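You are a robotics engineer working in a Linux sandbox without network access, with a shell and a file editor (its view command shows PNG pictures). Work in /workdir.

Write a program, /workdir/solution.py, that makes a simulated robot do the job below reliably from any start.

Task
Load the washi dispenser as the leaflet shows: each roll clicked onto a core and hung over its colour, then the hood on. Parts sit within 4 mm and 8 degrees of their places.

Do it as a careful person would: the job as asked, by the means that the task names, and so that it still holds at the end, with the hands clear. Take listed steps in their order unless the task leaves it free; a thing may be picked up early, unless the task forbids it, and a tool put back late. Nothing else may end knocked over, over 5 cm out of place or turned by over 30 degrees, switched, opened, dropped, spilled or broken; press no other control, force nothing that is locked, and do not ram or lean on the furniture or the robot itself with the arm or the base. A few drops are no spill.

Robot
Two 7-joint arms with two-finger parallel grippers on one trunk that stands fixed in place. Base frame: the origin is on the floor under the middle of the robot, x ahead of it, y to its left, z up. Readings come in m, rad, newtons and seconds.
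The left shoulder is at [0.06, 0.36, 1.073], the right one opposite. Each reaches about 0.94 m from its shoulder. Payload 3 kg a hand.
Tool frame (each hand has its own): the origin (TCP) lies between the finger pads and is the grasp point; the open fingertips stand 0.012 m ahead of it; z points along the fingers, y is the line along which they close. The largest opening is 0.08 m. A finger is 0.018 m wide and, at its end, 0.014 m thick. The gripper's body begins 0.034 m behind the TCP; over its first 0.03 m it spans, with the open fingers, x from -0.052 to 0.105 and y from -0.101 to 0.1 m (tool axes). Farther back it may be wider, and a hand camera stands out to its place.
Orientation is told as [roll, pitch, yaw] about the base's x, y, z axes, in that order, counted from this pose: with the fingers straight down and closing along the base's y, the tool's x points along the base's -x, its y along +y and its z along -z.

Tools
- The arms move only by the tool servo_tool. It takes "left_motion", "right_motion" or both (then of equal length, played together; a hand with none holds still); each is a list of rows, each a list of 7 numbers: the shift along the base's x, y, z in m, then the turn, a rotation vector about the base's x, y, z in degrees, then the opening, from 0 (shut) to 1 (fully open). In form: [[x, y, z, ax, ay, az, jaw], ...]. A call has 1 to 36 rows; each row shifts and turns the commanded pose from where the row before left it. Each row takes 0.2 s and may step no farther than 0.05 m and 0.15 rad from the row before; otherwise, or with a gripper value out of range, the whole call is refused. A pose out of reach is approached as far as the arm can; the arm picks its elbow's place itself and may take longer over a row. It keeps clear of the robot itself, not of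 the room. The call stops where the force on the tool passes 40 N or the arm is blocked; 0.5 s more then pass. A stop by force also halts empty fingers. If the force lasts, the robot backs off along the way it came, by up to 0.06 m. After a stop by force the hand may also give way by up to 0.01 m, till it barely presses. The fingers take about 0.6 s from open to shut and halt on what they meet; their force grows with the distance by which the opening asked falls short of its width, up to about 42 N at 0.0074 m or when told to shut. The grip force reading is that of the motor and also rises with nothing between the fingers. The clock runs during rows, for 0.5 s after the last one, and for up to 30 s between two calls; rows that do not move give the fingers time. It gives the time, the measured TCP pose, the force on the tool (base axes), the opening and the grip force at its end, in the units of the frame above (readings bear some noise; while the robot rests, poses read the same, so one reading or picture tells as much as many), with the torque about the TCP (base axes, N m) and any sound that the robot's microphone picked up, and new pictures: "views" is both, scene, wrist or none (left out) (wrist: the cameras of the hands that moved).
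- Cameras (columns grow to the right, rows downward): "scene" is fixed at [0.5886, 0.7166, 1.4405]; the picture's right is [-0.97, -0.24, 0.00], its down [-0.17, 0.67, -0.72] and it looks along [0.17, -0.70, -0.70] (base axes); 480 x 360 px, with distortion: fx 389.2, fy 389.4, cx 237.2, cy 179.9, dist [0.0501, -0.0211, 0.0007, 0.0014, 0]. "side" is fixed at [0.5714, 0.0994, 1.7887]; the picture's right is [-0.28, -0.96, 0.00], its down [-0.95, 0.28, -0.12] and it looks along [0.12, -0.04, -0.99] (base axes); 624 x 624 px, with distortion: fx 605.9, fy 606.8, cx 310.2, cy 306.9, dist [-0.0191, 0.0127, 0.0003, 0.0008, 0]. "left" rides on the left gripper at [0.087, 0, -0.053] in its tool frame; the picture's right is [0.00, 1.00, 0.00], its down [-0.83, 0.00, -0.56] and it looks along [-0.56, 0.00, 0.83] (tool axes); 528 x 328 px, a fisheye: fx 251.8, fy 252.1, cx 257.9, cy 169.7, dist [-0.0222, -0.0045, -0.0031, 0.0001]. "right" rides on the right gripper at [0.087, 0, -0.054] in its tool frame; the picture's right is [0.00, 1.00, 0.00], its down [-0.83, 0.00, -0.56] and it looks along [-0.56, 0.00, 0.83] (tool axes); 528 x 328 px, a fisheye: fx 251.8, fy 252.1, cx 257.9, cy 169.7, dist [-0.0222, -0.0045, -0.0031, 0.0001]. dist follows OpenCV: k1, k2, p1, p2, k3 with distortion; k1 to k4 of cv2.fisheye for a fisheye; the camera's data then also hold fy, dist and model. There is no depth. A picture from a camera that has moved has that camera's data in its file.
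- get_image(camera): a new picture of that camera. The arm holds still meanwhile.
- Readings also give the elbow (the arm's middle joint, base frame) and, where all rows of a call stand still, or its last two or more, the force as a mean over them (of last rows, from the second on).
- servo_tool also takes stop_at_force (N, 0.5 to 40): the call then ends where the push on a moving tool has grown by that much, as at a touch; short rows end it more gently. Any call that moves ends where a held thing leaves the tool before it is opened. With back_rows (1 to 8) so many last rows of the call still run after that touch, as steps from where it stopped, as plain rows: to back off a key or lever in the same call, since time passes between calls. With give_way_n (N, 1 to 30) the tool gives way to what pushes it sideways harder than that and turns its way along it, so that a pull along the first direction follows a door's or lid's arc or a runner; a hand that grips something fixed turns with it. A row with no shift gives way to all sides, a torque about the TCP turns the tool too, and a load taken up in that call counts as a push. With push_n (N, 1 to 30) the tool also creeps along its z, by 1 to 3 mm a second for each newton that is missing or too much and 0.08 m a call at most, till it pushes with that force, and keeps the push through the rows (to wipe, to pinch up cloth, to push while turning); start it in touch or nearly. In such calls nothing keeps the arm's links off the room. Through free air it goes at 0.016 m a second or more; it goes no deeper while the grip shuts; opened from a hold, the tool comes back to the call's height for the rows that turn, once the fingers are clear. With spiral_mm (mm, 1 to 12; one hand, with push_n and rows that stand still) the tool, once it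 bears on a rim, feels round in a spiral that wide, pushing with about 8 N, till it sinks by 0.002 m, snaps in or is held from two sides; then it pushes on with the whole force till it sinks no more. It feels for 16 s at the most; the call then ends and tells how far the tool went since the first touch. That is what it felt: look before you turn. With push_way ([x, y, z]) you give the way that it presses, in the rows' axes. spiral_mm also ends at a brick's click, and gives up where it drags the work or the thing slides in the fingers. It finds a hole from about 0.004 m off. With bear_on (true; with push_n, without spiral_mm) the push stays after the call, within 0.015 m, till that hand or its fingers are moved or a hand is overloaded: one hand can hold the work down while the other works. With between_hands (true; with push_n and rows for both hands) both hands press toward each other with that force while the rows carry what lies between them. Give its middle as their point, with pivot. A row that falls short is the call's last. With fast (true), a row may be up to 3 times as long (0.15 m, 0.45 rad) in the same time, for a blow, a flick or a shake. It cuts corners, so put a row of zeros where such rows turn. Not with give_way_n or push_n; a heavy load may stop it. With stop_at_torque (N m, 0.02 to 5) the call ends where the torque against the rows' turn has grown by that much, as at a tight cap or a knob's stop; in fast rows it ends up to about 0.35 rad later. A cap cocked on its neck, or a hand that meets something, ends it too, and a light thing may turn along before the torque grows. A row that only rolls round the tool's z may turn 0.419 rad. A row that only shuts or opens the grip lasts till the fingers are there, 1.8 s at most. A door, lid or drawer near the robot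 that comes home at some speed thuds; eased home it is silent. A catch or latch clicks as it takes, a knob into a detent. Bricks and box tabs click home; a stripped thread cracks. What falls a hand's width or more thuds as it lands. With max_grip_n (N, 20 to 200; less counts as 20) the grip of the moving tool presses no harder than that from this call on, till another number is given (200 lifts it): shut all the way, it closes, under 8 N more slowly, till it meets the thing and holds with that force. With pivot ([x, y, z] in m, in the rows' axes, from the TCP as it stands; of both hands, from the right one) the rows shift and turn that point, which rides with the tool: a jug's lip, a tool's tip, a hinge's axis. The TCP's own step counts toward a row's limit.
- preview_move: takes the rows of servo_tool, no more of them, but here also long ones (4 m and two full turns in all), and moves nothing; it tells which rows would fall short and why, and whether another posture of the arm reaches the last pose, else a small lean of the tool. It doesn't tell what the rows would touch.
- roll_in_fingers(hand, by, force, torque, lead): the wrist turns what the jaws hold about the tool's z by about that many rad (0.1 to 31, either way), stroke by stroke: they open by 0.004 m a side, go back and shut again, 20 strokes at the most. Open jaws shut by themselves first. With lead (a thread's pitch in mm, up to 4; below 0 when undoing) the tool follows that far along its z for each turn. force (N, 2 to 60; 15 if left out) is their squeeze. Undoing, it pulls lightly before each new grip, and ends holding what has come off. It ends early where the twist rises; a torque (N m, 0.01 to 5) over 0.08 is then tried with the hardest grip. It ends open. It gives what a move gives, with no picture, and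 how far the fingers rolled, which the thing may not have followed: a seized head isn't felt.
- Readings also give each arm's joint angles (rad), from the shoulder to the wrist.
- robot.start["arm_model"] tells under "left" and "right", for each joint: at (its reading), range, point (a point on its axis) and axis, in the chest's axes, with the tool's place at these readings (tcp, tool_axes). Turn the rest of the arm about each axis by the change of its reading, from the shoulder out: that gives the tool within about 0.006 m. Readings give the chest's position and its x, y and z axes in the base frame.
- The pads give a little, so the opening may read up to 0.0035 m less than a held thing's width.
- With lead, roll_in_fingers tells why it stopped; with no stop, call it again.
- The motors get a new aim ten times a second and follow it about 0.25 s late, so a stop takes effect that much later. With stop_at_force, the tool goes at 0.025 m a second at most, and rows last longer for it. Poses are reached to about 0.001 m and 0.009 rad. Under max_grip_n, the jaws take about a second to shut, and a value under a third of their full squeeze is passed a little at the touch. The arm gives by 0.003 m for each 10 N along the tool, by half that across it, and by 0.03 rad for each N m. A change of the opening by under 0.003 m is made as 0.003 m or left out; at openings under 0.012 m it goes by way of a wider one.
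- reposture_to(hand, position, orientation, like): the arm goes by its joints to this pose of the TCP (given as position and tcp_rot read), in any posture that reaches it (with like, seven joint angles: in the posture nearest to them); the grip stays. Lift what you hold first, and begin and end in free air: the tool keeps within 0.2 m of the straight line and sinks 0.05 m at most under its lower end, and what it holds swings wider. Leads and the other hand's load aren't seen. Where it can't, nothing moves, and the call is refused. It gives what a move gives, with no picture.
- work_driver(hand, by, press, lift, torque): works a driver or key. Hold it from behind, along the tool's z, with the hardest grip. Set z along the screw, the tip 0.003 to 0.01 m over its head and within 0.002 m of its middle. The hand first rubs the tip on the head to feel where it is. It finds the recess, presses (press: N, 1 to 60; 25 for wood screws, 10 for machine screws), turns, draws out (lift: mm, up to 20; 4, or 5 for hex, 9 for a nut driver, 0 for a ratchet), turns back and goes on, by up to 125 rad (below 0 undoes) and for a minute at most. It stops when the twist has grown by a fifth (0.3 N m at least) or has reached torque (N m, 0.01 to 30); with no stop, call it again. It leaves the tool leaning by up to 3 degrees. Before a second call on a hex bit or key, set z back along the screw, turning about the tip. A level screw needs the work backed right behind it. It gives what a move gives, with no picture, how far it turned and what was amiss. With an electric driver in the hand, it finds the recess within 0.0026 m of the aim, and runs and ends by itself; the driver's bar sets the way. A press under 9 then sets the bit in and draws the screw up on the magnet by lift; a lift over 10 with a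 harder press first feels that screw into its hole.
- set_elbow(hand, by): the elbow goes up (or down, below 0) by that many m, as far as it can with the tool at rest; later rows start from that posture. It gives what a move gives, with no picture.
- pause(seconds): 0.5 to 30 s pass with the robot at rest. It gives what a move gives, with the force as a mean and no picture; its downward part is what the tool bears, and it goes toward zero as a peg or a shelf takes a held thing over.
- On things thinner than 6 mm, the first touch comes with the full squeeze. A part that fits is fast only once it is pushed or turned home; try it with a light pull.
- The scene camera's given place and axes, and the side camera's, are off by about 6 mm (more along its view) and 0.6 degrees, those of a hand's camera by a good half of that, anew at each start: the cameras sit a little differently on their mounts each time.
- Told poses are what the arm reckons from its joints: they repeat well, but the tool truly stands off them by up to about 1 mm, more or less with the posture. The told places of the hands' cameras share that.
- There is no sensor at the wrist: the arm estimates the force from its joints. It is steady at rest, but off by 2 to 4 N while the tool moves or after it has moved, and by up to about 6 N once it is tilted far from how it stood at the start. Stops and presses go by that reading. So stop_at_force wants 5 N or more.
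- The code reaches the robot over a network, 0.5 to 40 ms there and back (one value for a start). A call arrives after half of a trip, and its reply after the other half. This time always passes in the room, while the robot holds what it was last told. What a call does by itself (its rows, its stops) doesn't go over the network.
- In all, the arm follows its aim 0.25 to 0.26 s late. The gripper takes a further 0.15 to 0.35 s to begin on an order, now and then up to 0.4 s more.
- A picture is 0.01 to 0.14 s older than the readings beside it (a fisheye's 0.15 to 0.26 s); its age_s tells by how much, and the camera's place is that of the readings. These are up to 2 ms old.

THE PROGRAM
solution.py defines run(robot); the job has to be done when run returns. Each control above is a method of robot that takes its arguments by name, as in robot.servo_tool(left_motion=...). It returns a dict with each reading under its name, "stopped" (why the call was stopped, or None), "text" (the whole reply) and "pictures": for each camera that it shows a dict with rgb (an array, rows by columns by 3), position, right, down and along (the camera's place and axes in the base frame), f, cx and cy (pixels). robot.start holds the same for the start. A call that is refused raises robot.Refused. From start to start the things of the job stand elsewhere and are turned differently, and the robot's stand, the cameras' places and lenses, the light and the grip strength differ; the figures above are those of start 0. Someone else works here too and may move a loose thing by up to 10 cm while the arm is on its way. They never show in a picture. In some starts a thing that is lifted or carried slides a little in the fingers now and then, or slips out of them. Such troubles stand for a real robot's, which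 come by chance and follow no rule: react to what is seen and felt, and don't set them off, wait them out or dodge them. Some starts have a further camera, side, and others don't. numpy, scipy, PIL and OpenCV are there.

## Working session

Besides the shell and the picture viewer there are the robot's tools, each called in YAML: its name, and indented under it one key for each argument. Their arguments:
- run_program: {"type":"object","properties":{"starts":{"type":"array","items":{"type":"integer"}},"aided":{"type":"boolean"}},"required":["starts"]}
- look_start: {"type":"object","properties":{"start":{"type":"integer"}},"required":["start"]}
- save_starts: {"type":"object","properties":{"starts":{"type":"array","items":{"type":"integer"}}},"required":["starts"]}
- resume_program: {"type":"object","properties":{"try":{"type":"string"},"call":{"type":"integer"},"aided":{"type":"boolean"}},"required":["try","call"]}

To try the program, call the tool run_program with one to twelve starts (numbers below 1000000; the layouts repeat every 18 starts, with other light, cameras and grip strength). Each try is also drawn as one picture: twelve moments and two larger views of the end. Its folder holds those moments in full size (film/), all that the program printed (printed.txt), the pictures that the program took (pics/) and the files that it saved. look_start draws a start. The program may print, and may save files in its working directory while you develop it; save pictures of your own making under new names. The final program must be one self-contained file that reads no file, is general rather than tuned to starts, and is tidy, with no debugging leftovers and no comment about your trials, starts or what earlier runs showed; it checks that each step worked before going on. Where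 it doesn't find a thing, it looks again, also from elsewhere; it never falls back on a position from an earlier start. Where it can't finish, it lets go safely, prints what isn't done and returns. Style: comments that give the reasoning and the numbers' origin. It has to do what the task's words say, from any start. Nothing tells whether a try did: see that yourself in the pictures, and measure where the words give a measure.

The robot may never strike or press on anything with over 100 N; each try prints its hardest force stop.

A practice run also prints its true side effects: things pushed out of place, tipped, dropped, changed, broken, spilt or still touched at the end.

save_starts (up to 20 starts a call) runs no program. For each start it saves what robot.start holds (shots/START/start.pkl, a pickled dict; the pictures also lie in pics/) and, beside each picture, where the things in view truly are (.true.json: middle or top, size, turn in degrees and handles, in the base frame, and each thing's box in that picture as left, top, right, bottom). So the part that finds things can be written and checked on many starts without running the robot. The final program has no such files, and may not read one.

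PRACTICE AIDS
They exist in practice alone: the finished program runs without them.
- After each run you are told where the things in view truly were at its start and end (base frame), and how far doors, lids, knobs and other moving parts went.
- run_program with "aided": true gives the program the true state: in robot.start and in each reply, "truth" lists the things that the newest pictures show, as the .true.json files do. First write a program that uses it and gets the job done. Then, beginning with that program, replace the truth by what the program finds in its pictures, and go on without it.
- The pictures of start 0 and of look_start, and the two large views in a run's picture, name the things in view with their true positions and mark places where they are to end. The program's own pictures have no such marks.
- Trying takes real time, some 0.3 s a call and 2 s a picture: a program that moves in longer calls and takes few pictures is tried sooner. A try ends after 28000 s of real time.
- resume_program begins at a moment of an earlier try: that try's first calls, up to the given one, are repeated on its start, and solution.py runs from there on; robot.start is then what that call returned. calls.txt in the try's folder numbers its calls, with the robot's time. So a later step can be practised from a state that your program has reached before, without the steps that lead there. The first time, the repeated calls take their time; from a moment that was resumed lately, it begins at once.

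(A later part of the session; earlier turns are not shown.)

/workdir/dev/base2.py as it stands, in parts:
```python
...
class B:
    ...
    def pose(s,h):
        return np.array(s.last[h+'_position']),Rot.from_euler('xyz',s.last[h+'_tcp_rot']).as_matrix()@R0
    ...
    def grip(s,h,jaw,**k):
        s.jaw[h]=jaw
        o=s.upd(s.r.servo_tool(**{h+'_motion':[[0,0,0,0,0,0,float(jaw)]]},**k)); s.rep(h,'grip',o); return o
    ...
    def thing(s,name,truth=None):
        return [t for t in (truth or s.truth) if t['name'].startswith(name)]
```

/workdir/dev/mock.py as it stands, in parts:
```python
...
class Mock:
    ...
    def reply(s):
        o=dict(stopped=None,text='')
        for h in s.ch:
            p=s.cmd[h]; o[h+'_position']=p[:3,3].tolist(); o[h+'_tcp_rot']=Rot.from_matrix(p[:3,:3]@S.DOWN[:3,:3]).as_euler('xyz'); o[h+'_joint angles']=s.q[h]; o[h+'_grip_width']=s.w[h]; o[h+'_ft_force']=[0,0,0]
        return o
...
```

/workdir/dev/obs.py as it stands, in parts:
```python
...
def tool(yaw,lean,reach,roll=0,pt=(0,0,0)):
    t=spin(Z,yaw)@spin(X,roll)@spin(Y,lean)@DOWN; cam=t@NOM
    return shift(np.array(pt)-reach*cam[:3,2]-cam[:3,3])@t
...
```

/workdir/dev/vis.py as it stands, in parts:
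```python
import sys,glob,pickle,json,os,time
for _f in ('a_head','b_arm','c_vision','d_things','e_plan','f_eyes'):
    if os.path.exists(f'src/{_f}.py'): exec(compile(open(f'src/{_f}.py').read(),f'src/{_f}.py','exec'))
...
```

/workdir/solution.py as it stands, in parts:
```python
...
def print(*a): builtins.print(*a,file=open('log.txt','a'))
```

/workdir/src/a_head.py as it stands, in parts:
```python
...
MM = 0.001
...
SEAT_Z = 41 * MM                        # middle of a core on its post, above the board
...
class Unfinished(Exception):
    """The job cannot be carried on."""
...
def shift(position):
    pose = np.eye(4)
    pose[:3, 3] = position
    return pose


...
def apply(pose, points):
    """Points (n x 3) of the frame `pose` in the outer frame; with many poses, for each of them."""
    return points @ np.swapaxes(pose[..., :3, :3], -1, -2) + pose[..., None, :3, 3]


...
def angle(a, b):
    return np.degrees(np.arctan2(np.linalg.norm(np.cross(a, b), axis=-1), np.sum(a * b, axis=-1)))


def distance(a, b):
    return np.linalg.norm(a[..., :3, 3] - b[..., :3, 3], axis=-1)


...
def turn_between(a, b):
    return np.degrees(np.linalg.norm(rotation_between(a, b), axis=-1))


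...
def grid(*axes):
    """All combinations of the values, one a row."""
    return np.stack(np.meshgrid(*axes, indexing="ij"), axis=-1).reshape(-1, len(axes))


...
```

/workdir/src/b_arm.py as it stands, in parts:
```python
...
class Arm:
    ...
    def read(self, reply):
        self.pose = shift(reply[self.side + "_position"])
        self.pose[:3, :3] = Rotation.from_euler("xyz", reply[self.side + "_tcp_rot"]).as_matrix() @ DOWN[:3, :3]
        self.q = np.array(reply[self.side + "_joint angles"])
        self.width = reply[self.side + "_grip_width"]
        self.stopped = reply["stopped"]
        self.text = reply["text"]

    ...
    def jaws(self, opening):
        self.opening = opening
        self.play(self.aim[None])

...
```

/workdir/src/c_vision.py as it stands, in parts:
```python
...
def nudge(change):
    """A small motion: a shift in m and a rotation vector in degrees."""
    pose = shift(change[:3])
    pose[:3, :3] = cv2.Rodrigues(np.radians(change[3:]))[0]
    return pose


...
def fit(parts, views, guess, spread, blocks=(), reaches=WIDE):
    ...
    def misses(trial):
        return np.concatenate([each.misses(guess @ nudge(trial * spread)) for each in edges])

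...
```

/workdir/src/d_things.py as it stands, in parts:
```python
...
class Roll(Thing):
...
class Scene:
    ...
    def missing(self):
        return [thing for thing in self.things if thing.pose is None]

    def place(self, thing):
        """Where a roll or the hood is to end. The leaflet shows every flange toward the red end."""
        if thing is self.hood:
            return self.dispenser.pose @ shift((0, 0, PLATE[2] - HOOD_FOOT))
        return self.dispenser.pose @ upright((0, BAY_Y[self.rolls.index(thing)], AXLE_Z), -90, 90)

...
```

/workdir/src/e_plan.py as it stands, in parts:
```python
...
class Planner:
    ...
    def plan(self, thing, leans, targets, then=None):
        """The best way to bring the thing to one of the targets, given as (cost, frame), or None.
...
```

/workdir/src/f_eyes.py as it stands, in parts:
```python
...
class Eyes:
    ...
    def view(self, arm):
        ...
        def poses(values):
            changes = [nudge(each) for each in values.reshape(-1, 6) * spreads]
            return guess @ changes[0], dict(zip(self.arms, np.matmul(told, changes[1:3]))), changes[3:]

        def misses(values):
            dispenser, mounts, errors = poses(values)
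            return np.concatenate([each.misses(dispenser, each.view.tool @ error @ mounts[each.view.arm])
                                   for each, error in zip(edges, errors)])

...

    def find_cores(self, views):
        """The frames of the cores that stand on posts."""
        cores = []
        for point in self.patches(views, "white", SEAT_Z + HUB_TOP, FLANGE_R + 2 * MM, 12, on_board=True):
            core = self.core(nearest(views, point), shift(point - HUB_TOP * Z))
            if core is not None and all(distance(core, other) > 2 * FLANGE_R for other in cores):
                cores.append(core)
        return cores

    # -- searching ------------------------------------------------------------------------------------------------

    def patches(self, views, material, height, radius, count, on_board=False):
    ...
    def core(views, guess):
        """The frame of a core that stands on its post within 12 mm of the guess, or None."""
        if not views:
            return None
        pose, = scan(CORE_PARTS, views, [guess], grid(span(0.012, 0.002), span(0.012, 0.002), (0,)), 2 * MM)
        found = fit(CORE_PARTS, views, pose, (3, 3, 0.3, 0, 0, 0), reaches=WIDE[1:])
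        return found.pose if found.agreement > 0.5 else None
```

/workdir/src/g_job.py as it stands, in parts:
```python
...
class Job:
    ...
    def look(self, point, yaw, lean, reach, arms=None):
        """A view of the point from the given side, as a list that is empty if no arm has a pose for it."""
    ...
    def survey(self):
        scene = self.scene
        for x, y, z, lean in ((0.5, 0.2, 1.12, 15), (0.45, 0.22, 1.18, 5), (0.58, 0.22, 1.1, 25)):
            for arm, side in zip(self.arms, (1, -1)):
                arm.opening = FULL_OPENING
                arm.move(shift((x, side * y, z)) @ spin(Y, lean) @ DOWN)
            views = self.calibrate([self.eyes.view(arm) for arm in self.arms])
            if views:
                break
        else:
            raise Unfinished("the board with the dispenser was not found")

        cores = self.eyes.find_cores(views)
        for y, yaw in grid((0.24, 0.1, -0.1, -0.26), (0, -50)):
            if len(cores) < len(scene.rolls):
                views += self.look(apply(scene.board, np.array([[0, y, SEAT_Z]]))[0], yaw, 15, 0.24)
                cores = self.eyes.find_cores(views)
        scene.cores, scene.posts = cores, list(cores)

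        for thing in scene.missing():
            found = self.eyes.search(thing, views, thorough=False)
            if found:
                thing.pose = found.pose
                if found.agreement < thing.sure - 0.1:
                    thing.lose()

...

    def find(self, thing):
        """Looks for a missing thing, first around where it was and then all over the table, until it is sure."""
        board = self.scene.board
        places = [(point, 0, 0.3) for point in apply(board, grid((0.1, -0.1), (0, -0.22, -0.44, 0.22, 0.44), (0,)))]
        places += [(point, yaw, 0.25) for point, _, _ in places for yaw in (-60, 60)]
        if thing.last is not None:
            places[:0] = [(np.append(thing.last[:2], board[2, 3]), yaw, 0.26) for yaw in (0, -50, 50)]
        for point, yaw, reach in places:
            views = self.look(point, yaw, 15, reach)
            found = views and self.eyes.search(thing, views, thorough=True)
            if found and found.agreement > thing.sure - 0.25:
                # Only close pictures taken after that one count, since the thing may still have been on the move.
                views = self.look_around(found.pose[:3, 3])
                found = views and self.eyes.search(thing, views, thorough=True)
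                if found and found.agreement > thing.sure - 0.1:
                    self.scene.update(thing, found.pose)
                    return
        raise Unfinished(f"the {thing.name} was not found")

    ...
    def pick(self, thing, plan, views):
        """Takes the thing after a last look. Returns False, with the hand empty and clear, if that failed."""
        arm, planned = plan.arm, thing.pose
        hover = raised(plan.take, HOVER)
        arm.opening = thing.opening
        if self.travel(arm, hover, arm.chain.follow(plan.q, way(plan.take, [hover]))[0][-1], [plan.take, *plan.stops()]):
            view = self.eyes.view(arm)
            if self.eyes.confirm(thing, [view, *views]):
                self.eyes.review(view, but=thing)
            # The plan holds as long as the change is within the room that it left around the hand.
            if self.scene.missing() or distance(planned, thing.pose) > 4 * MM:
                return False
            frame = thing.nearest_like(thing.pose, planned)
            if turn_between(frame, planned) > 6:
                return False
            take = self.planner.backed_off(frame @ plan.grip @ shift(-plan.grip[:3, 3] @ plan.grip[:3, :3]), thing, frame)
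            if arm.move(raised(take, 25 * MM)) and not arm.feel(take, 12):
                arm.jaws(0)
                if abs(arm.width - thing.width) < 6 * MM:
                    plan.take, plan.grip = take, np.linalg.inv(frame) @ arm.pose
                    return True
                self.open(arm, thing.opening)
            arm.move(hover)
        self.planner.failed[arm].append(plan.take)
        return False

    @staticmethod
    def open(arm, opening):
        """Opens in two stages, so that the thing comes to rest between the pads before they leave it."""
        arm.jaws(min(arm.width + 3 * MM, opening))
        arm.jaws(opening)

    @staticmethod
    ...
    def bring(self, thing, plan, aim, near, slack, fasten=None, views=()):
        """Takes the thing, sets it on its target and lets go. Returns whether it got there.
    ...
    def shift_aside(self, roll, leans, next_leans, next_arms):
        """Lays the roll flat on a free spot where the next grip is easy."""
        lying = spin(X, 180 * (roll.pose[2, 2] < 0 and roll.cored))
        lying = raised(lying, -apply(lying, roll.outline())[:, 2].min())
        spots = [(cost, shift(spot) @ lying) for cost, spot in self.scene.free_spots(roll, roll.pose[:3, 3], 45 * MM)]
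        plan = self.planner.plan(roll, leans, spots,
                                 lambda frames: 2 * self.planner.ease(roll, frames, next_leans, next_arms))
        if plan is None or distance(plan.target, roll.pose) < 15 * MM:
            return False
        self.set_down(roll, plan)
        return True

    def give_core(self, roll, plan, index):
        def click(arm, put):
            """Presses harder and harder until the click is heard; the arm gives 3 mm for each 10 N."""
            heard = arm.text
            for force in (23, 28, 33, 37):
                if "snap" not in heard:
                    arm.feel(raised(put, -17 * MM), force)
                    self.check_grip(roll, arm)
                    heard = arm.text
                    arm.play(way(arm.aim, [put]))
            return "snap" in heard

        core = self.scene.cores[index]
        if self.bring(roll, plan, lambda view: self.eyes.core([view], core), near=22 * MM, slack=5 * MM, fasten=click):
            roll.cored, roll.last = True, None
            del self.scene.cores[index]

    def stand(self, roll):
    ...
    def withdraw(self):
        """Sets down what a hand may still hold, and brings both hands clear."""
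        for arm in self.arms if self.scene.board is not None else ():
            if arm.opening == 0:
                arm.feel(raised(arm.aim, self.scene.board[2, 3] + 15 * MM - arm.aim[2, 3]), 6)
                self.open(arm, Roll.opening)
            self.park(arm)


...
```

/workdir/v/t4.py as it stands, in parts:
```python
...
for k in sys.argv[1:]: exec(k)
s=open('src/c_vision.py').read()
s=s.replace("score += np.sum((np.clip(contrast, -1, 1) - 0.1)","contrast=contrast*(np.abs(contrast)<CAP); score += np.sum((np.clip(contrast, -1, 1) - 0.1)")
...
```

```bash
cd /workdir && cat > dev/ed.py <<'E'
def sub(path, old, new, count=1):
    s=open(path).read(); assert s.count(old)==count,(path,old,s.count(old)); open(path,'w').write(s.replace(old,new))
A,B,C,D,P,F,G=['/workdir/src/'+n+'.py' for n in('a_head','b_arm','c_vision','d_things','e_plan','f_eyes','g_job')]
E
python - <<'E'
exec(open('dev/ed.py').read())
sub(G,"frame @ plan.grip @ shift(-plan.grip[:3, 3] @ plan.grip[:3, :3])","frame @ shift(-plan.grip[:3, 3]) @ plan.grip")
sub(G,'''    def open(arm, opening):
        """Opens in two stages, so that the thing comes to rest between the pads before they leave it."""
        arm.jaws(min(arm.width + 3 * MM, opening))
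        arm.jaws(opening)
''','''    def let_go(thing, arm):
        """Opens in two stages, so that the thing comes to rest between the pads before they leave it."""
        arm.jaws(min(max(arm.width + 2 * MM, thing.width), thing.opening))
        arm.jaws(thing.opening)
''')
sub(G,"self.open(arm, thing.opening)","self.let_go(thing, arm)",2)
sub(G,"self.open(arm, Roll.opening)","arm.jaws(Roll.opening)")
sub(G,'''            if views:
                break
        else:
            raise Unfinished("the board with the dispenser was not found")

        cores = self.eyes.find_cores(views)
        for y, yaw in grid((0.24, 0.1, -0.1, -0.26), (0, -50)):
            if len(cores) < len(scene.rolls):
                views += self.look(apply(scene.board, np.array([[0, y, SEAT_Z]]))[0], yaw, 15, 0.24)
                cores = self.eyes.find_cores(views)
        scene.cores, scene.posts = cores, list(cores)

''','''            if views:
                break
            self.withdraw()
        else:
            raise Unfinished("the board with the dispenser was not found")
        self.find_cores(views)
        scene.posts = list(scene.cores)
''')
sub(G,'''    def find(self, thing):
''','''    def find_cores(self, views):
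        """Takes more views along the board until they show a core for every roll that needs one."""
        cores = self.eyes.find_cores(views) if views else []
        for y, yaw in grid((0.24, 0.08, -0.08, -0.24), (0, -50)):
            if len(cores) < sum(not roll.cored for roll in self.scene.rolls):
                views = views + self.look(apply(self.scene.board, np.array([[0, y, SEAT_Z]]))[0], yaw, 15, 0.24)
                cores = self.eyes.find_cores(views) if views else []
        self.scene.cores = cores

    def find(self, thing):
''')
sub(G,'''        """Lays the roll flat on a free spot where the next grip is easy."""
''','''        """Lays the roll flat on a free spot, if there is one where the next grip is easier."""
        def ease(frames):
            return 2 * self.planner.ease(roll, frames, next_leans, next_arms)

''')
sub(G,'''        plan = self.planner.plan(roll, leans, spots,
                                 lambda frames: 2 * self.planner.ease(roll, frames, next_leans, next_arms))
        if plan is None or distance(plan.target, roll.pose) < 15 * MM:
''','''        plan = self.planner.plan(roll, leans, spots, ease)
        if plan is None or ease([plan.target])[0] + 2 > ease([roll.pose])[0]:
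''')
sub(G,'''    def give_core(self, roll, plan, index):
        def click(arm, put):
            """Presses harder and harder until the click is heard; the arm gives 3 mm for each 10 N."""
            heard = arm.text
''','''    def give_core(self, roll, plan, index):
        """Presses the roll onto the core. It is fast when the click was heard, or when the core came up with it."""
        pressed = gone = False

        def aim(view):
            nonlocal gone
            core = self.eyes.core([view], plan.target)
            gone = core is None
            return plan.target if gone and pressed else core

        def click(arm, put):
            """Harder and harder, up to just under the 40 N at which the arm stops; it gives 3 mm for each 10 N."""
            nonlocal pressed
            pressed, heard = True, arm.text
''')
sub(G,'''            return "snap" in heard

        core = self.scene.cores[index]
        if self.bring(roll, plan, lambda view: self.eyes.core([view], core), near=22 * MM, slack=5 * MM, fasten=click):
            roll.cored, roll.last = True, None
            del self.scene.cores[index]
''','''            return "snap" in heard or gone

        if self.bring(roll, plan, aim, near=22 * MM, slack=5 * MM, fasten=click):
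            roll.cored, roll.last = True, None
            del self.scene.cores[index]
        elif gone:
            self.find_cores([])
''')
sub(C,"return np.concatenate([each.misses(guess @ nudge(trial * spread)) for each in edges])","return np.concatenate([[], *(each.misses(guess @ nudge(trial * spread)) for each in edges)])")
sub(F,'''        if not views:
            return None
''','')
E
cat > dev/log.py <<'E'


# ---- development logging
def _wrap():
    import time, inspect, pickle, builtins, traceback
    out=open('log.txt','a',buffering=1)
    def log(*a): builtins.print(*a,file=out)
    np.set_printoptions(suppress=True,linewidth=200)
    S=dict(n=0,truth={},job=None,time=0,known={})
    def who(k=2): return '<'.join(f.function for f in inspect.stack()[k:k+6] if f.function not in('do','run','<listcomp>','<lambda>','<genexpr>','<module>','w','bring') and not f.function.startswith('_'))[:50]
    def wrap(cls,name,static=False):
        def deco(fn):
            orig=getattr(cls,name)
            def w(*a,**k): return fn(orig,*a,**k)
            setattr(cls,name,staticmethod(w) if static else w)
        return deco
    def note(reply):
        S['time']=reply.get('time',0)
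        for t in reply.get('truth') or []:
            if t['name']=='tape core': continue
            S['known'][t['name']]=t
    def tr(thing):
        n={'hood':'dust hood','dispenser':'washi dispenser'}.get(thing.name,thing.name.replace(' roll',' washi roll'))
        return S['truth'].get(n)
    def P(T): return '(%.4f %.4f %.4f t%.0f)'%(*T[:3,3],angle(T[:3,2],Z))
    def vs(thing,pose):
        t=tr(thing)
        if not t or pose is None: return ''
        c=apply(pose,np.array([[0,0,{'hood':-0.033,'dispenser':0.023}.get(thing.name,0)]]))[0]
        y='' if 'roll' in thing.name else ' dyaw %.1f'%((np.degrees(np.arctan2(-pose[0,1],pose[1,1]))-t['yaw'])%180-90)
        e=(c-t['centre'])*1000
        return 'err %s tilt %s%s%s'%(e.round(1),t['tilt'],y,' !!!' if np.abs(e).max()>3 else '')
    @wrap(Arm,'play')
    def _a(orig,self,poses,**k):
        aim=poses[-1]; r=orig(self,poses,**k)
        x=[l for l in self.text.split('\n') if l and not l.startswith(('left','right','chest','time','stops so far'))]
        err=(self.pose-aim)[:3,3]*1000
        if x or k or np.abs(err).max()>2 or (len(poses)==1 and self.opening==0): log('      play',self.side,len(poses),*k.values(),'aim',aim[:3,3].round(4),'err',err.round(1),'F',S['F'],'w',self.width,[l[:70] for l in x] or '')
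        return r
    @wrap(Arm,'read')
    def _b(orig,self,reply): orig(self,reply); note(reply); S['F']=reply[self.side+'_ft_force']
    @wrap(Arm,'reposture')
    def _c(orig,self,goal,like):
        r=orig(self,goal,like)
        if not r: log('   !!! reposture',self.side,goal[:3,3].round(3),self.stopped)
        return r
    @wrap(Planner,'plan')
    def _d(orig,self,thing,leans,targets,then=None):
        t=time.process_time(); p=orig(self,thing,leans,targets,then)
        f=lambda T:'(%.3f %.3f %.3f yaw %.0f th %.0f sl %.0f)'%(*T[:3,3],np.degrees(np.arctan2(-T[0,1],T[1,1])),np.degrees(np.arcsin(T[2,0])),np.degrees(np.arcsin(T[2,1])))
        if p is not None or who()!='hang<advance' or abs(thing.pose[2,2])<0.9: log('PLAN t=%.0f'%S['time'],who(),thing.name,'%.1fs'%(time.process_time()-t),'none' if p is None else f'{p.arm.side} cost {p.cost:.1f} {f(p.take)} -> {f(p.put)} h {p.height:.3f}')
        return p
    @wrap(Eyes,'view')
    def _e(orig,self,arm):
        class R:
            def get_image(_,camera): S['o']=robot.get_image(camera=camera); return S['o']
        robot=self.robot; self.robot=R(); v=orig(self,arm); self.robot=robot; S['n']+=1; o=S['o']; note(o)
        S['truth']={t['name']:t for t in o.get('truth') or []}; S['cores']=[t for t in o.get('truth') or [] if t['name']=='tape core']
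        log('  view',S['n'],who(),arm.side,arm.pose[:3,3].round(3))
        sc=self.scene
        pickle.dump(dict(pic=o['pictures'][arm.side],cam=arm.side,tool=arm.pose,width=arm.width,truth=o.get('truth'),tag=who(),mount=arm.mount,gains=arm.gains,
            board=sc.board,cores=sc.cores,posts=sc.posts,things={t.name:dict(vars(t)) for t in sc.things}),open(f"v{S['n']:03d}.pkl",'wb'))
        return v
    FITS=[]
    g=globals(); fit0=g['fit']
    def fit1(*a,**k):
        f=fit0(*a,**k); FITS.append(f); return f
    g['fit']=fit1
    def best(): 
        f=max(FITS,key=lambda f:f.evidence); return 'ag %.2f sight %.2f'%(f.agreement,f.sight)
    @wrap(Eyes,'confirm')
    def _f(orig,self,thing,views):
        FITS.clear(); old=thing.pose; r=orig(self,thing,views)
        log('    confirm',thing.name,r or '!!! LOST',best(),*([P(thing.pose),'moved %.1f mm %.1f deg'%(distance(old,thing.pose)*1000,angle(old[:3,2],thing.pose[:3,2])),vs(thing,thing.pose)] if r else [P(old),tr(thing) and (tr(thing)['centre'],tr(thing)['tilt'])]))
        return r
    @wrap(Eyes,'search')
    def _g(orig,self,thing,views,thorough):
        t=time.process_time(); f=orig(self,thing,views,thorough)
        log('    search',thing.name,'%.1fs'%(time.process_time()-t),f and '%s ag %.2f sight %.2f %s'%(P(f.pose),f.agreement,f.sight,vs(thing,f.pose) if thorough else ''), tr(thing) and thorough and (tr(thing)['centre'],tr(thing)['tilt']) or '')
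        return f
    @wrap(Eyes,'review')
    def _h(orig,self,view,but):
        orig(self,view,but)
        for t in self.scene.missing(): log('    !!! review lost',t.name,t.last.round(4),tr(t) and tr(t)['centre'])
    @wrap(Eyes,'calibrate')
    def _i(orig,self,edges,overview):
        r=orig(self,edges,overview); log('    calibrate',len(edges),r or '!!! FAILED',vs(self.scene.dispenser,self.scene.dispenser.pose)); return r
    @wrap(Eyes,'find_cores')
    def _j(orig,self,views):
        r=orig(self,views); log('    cores',len(r),'' if len(r)==6 else '!!!'); return r
    @wrap(Eyes,'core',True)
    def _k(orig,views,guess):
        r=orig(views,guess)
        if len(views)==1: log('    core','!!! none' if r is None else ((r-guess)[:3,3]*1000).round(1),'ag %.2f sight %.2f'%(FITS[-1].agreement,FITS[-1].sight))
        return r
    for cls in(Roll,Hood):
        @wrap(cls,'in_hand')
        def _l(orig,self,view,held):
            f=orig(self,view,held); G=view.tool@held
            log('    in_hand',self.name,'ag %.2f'%f.agreement,'slid',((f.pose-G)[:3,3]*1000).round(1),'turned %.1f'%(turn_between(G,f.pose) if self.name=='hood' else angle(G[:3,2],f.pose[:3,2])),vs(self,f.pose)); return f
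    @wrap(Hood,'knob',True)
    def _m(orig,views,point):
        f=orig(views,point)
        if who().startswith('cover'): log('    knob',((f.pose[:3,3]-point)*1000).round(1),'ag %.2f'%f.agreement)
        return f
    @wrap(Job,'lower')
    def _n(orig,self,thing,arm,put,near):
        h=orig(self,thing,arm,put,near); log('    lower %.1f'%(h*1000),'!!!' if h>0.0025 else ''); return h
    @wrap(Job,'pick')
    def _o(orig,self,thing,plan,views):
        r=orig(self,thing,plan,views)
        if not r: log('    !! pick failed',thing.name)
        return r
    @wrap(Job,'bring')
    def _p(orig,self,thing,plan,*a,**k):
        r=orig(self,thing,plan,*a,**k)
        if not r and thing.pose is None: log('    !!! missing after bring',thing.name)
        return r
    @wrap(Job,'check_hung')
    def _q(orig,self,rolls,views):
        orig(self,rolls,views)
        for r in rolls:
            if r.pose is not None and self.scene.dispenser.pose is not None:
                b=self.scene.place(r); log('    hung',r.name,r.placed or '!!! NOT',((r.pose-b)[:3,3]@self.scene.dispenser.pose[:3,:3]*1000).round(1),'%.1f'%angle(r.pose[:3,2],b[:3,2]))
    @wrap(Job,'do')
    def _r(orig,self):
        t=time.process_time()
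        try: orig(self); log('DONE t=%.0f cpu %.0f views %d'%(S['time'],time.process_time()-t,S['n']))
        except BaseException: log('!!! ENDED',traceback.format_exc()); raise
_wrap()
E
cat > build.sh <<'E'
#!/bin/bash
cd /workdir
cat src/a_head.py src/b_arm.py src/c_vision.py src/d_things.py src/e_plan.py src/f_eyes.py src/g_job.py > v/clean.py
if [ "$1" = clean ]; then cp v/clean.py solution.py; else cat v/clean.py dev/log.py $@ > solution.py; fi
python -m py_compile solution.py && wc -l v/clean.py
E
chmod +x build.sh; ./build.sh; python -m pyflakes v/clean.py 2>&1 | head
```

```text
1575 v/clean.py
python3.13: No module named pyflakes
```

run_program:
  starts: [2]
  aided: true

```text
start 2: the program ran to its end; ended at 679 s after 393 calls; force stops 0; side effects: none; picture: runs/010_start2/film.png
truly, at the start (base frame, m): tape core middle [0.59, 0.24, 0.79], turned 90.0 degrees; tape core middle [0.59, 0.318, 0.79], turned 90.0 degrees; tape core middle [0.59, 0.396, 0.79], turned 90.0 degrees; tape core middle [0.68, 0.24, 0.79], turned 90.0 degrees; tape core middle [0.68, 0.318, 0.79], turned 90.0 degrees; tape core middle [0.68, 0.396, 0.79], turned 90.0 degrees; dust hood middle [0.818, -0.132, 0.786], turned 84.0 degrees; red washi roll middle [0.77, 0.096, 0.756], turned 63.0 degrees; orange washi roll middle [0.549, -0.235, 0.756], turned 71.0 degrees; yellow washi roll middle [0.659, -0.177, 0.756], turned 22.0 degrees; green washi roll middle [0.68, -0.246, 0.756], turned 90.0 degrees; blue washi roll middle [0.56, 0.098, 0.756], turned -29.0 degrees; purple washi roll middle [0.602, -0.383, 0.747], turned 82.0 degrees; washi dispenser middle [0.64, 0.075, 0.772], turned -90.0 degrees; loading board middle [0.64, 0.075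, 0.76], turned -90.0 degrees
truly, at the end (base frame, m): tape core middle [0.64, 0.153, 0.786], turned 0.0 degrees; tape core middle [0.64, 0.091, 0.786], turned 0.0 degrees; tape core middle [0.639, -0.002, 0.786], turned 180.0 degrees; tape core middle [0.64, 0.121, 0.786], turned 0.0 degrees; tape core middle [0.639, 0.059, 0.786], turned 0.0 degrees; tape core middle [0.639, 0.028, 0.786], turned 180.0 degrees; dust hood middle [0.64, 0.075, 0.795], turned 90.0 degrees; red washi roll middle [0.64, 0.153, 0.786], turned 0.0 degrees; orange washi roll middle [0.64, 0.121, 0.786], turned 180.0 degrees; yellow washi roll middle [0.64, 0.091, 0.786], turned 0.0 degrees; green washi roll middle [0.639, 0.059, 0.786], turned 0.0 degrees; blue washi roll middle [0.639, 0.028, 0.786], turned 0.0 degrees; purple washi roll middle [0.639, -0.002, 0.786], turned 180.0 degrees
```

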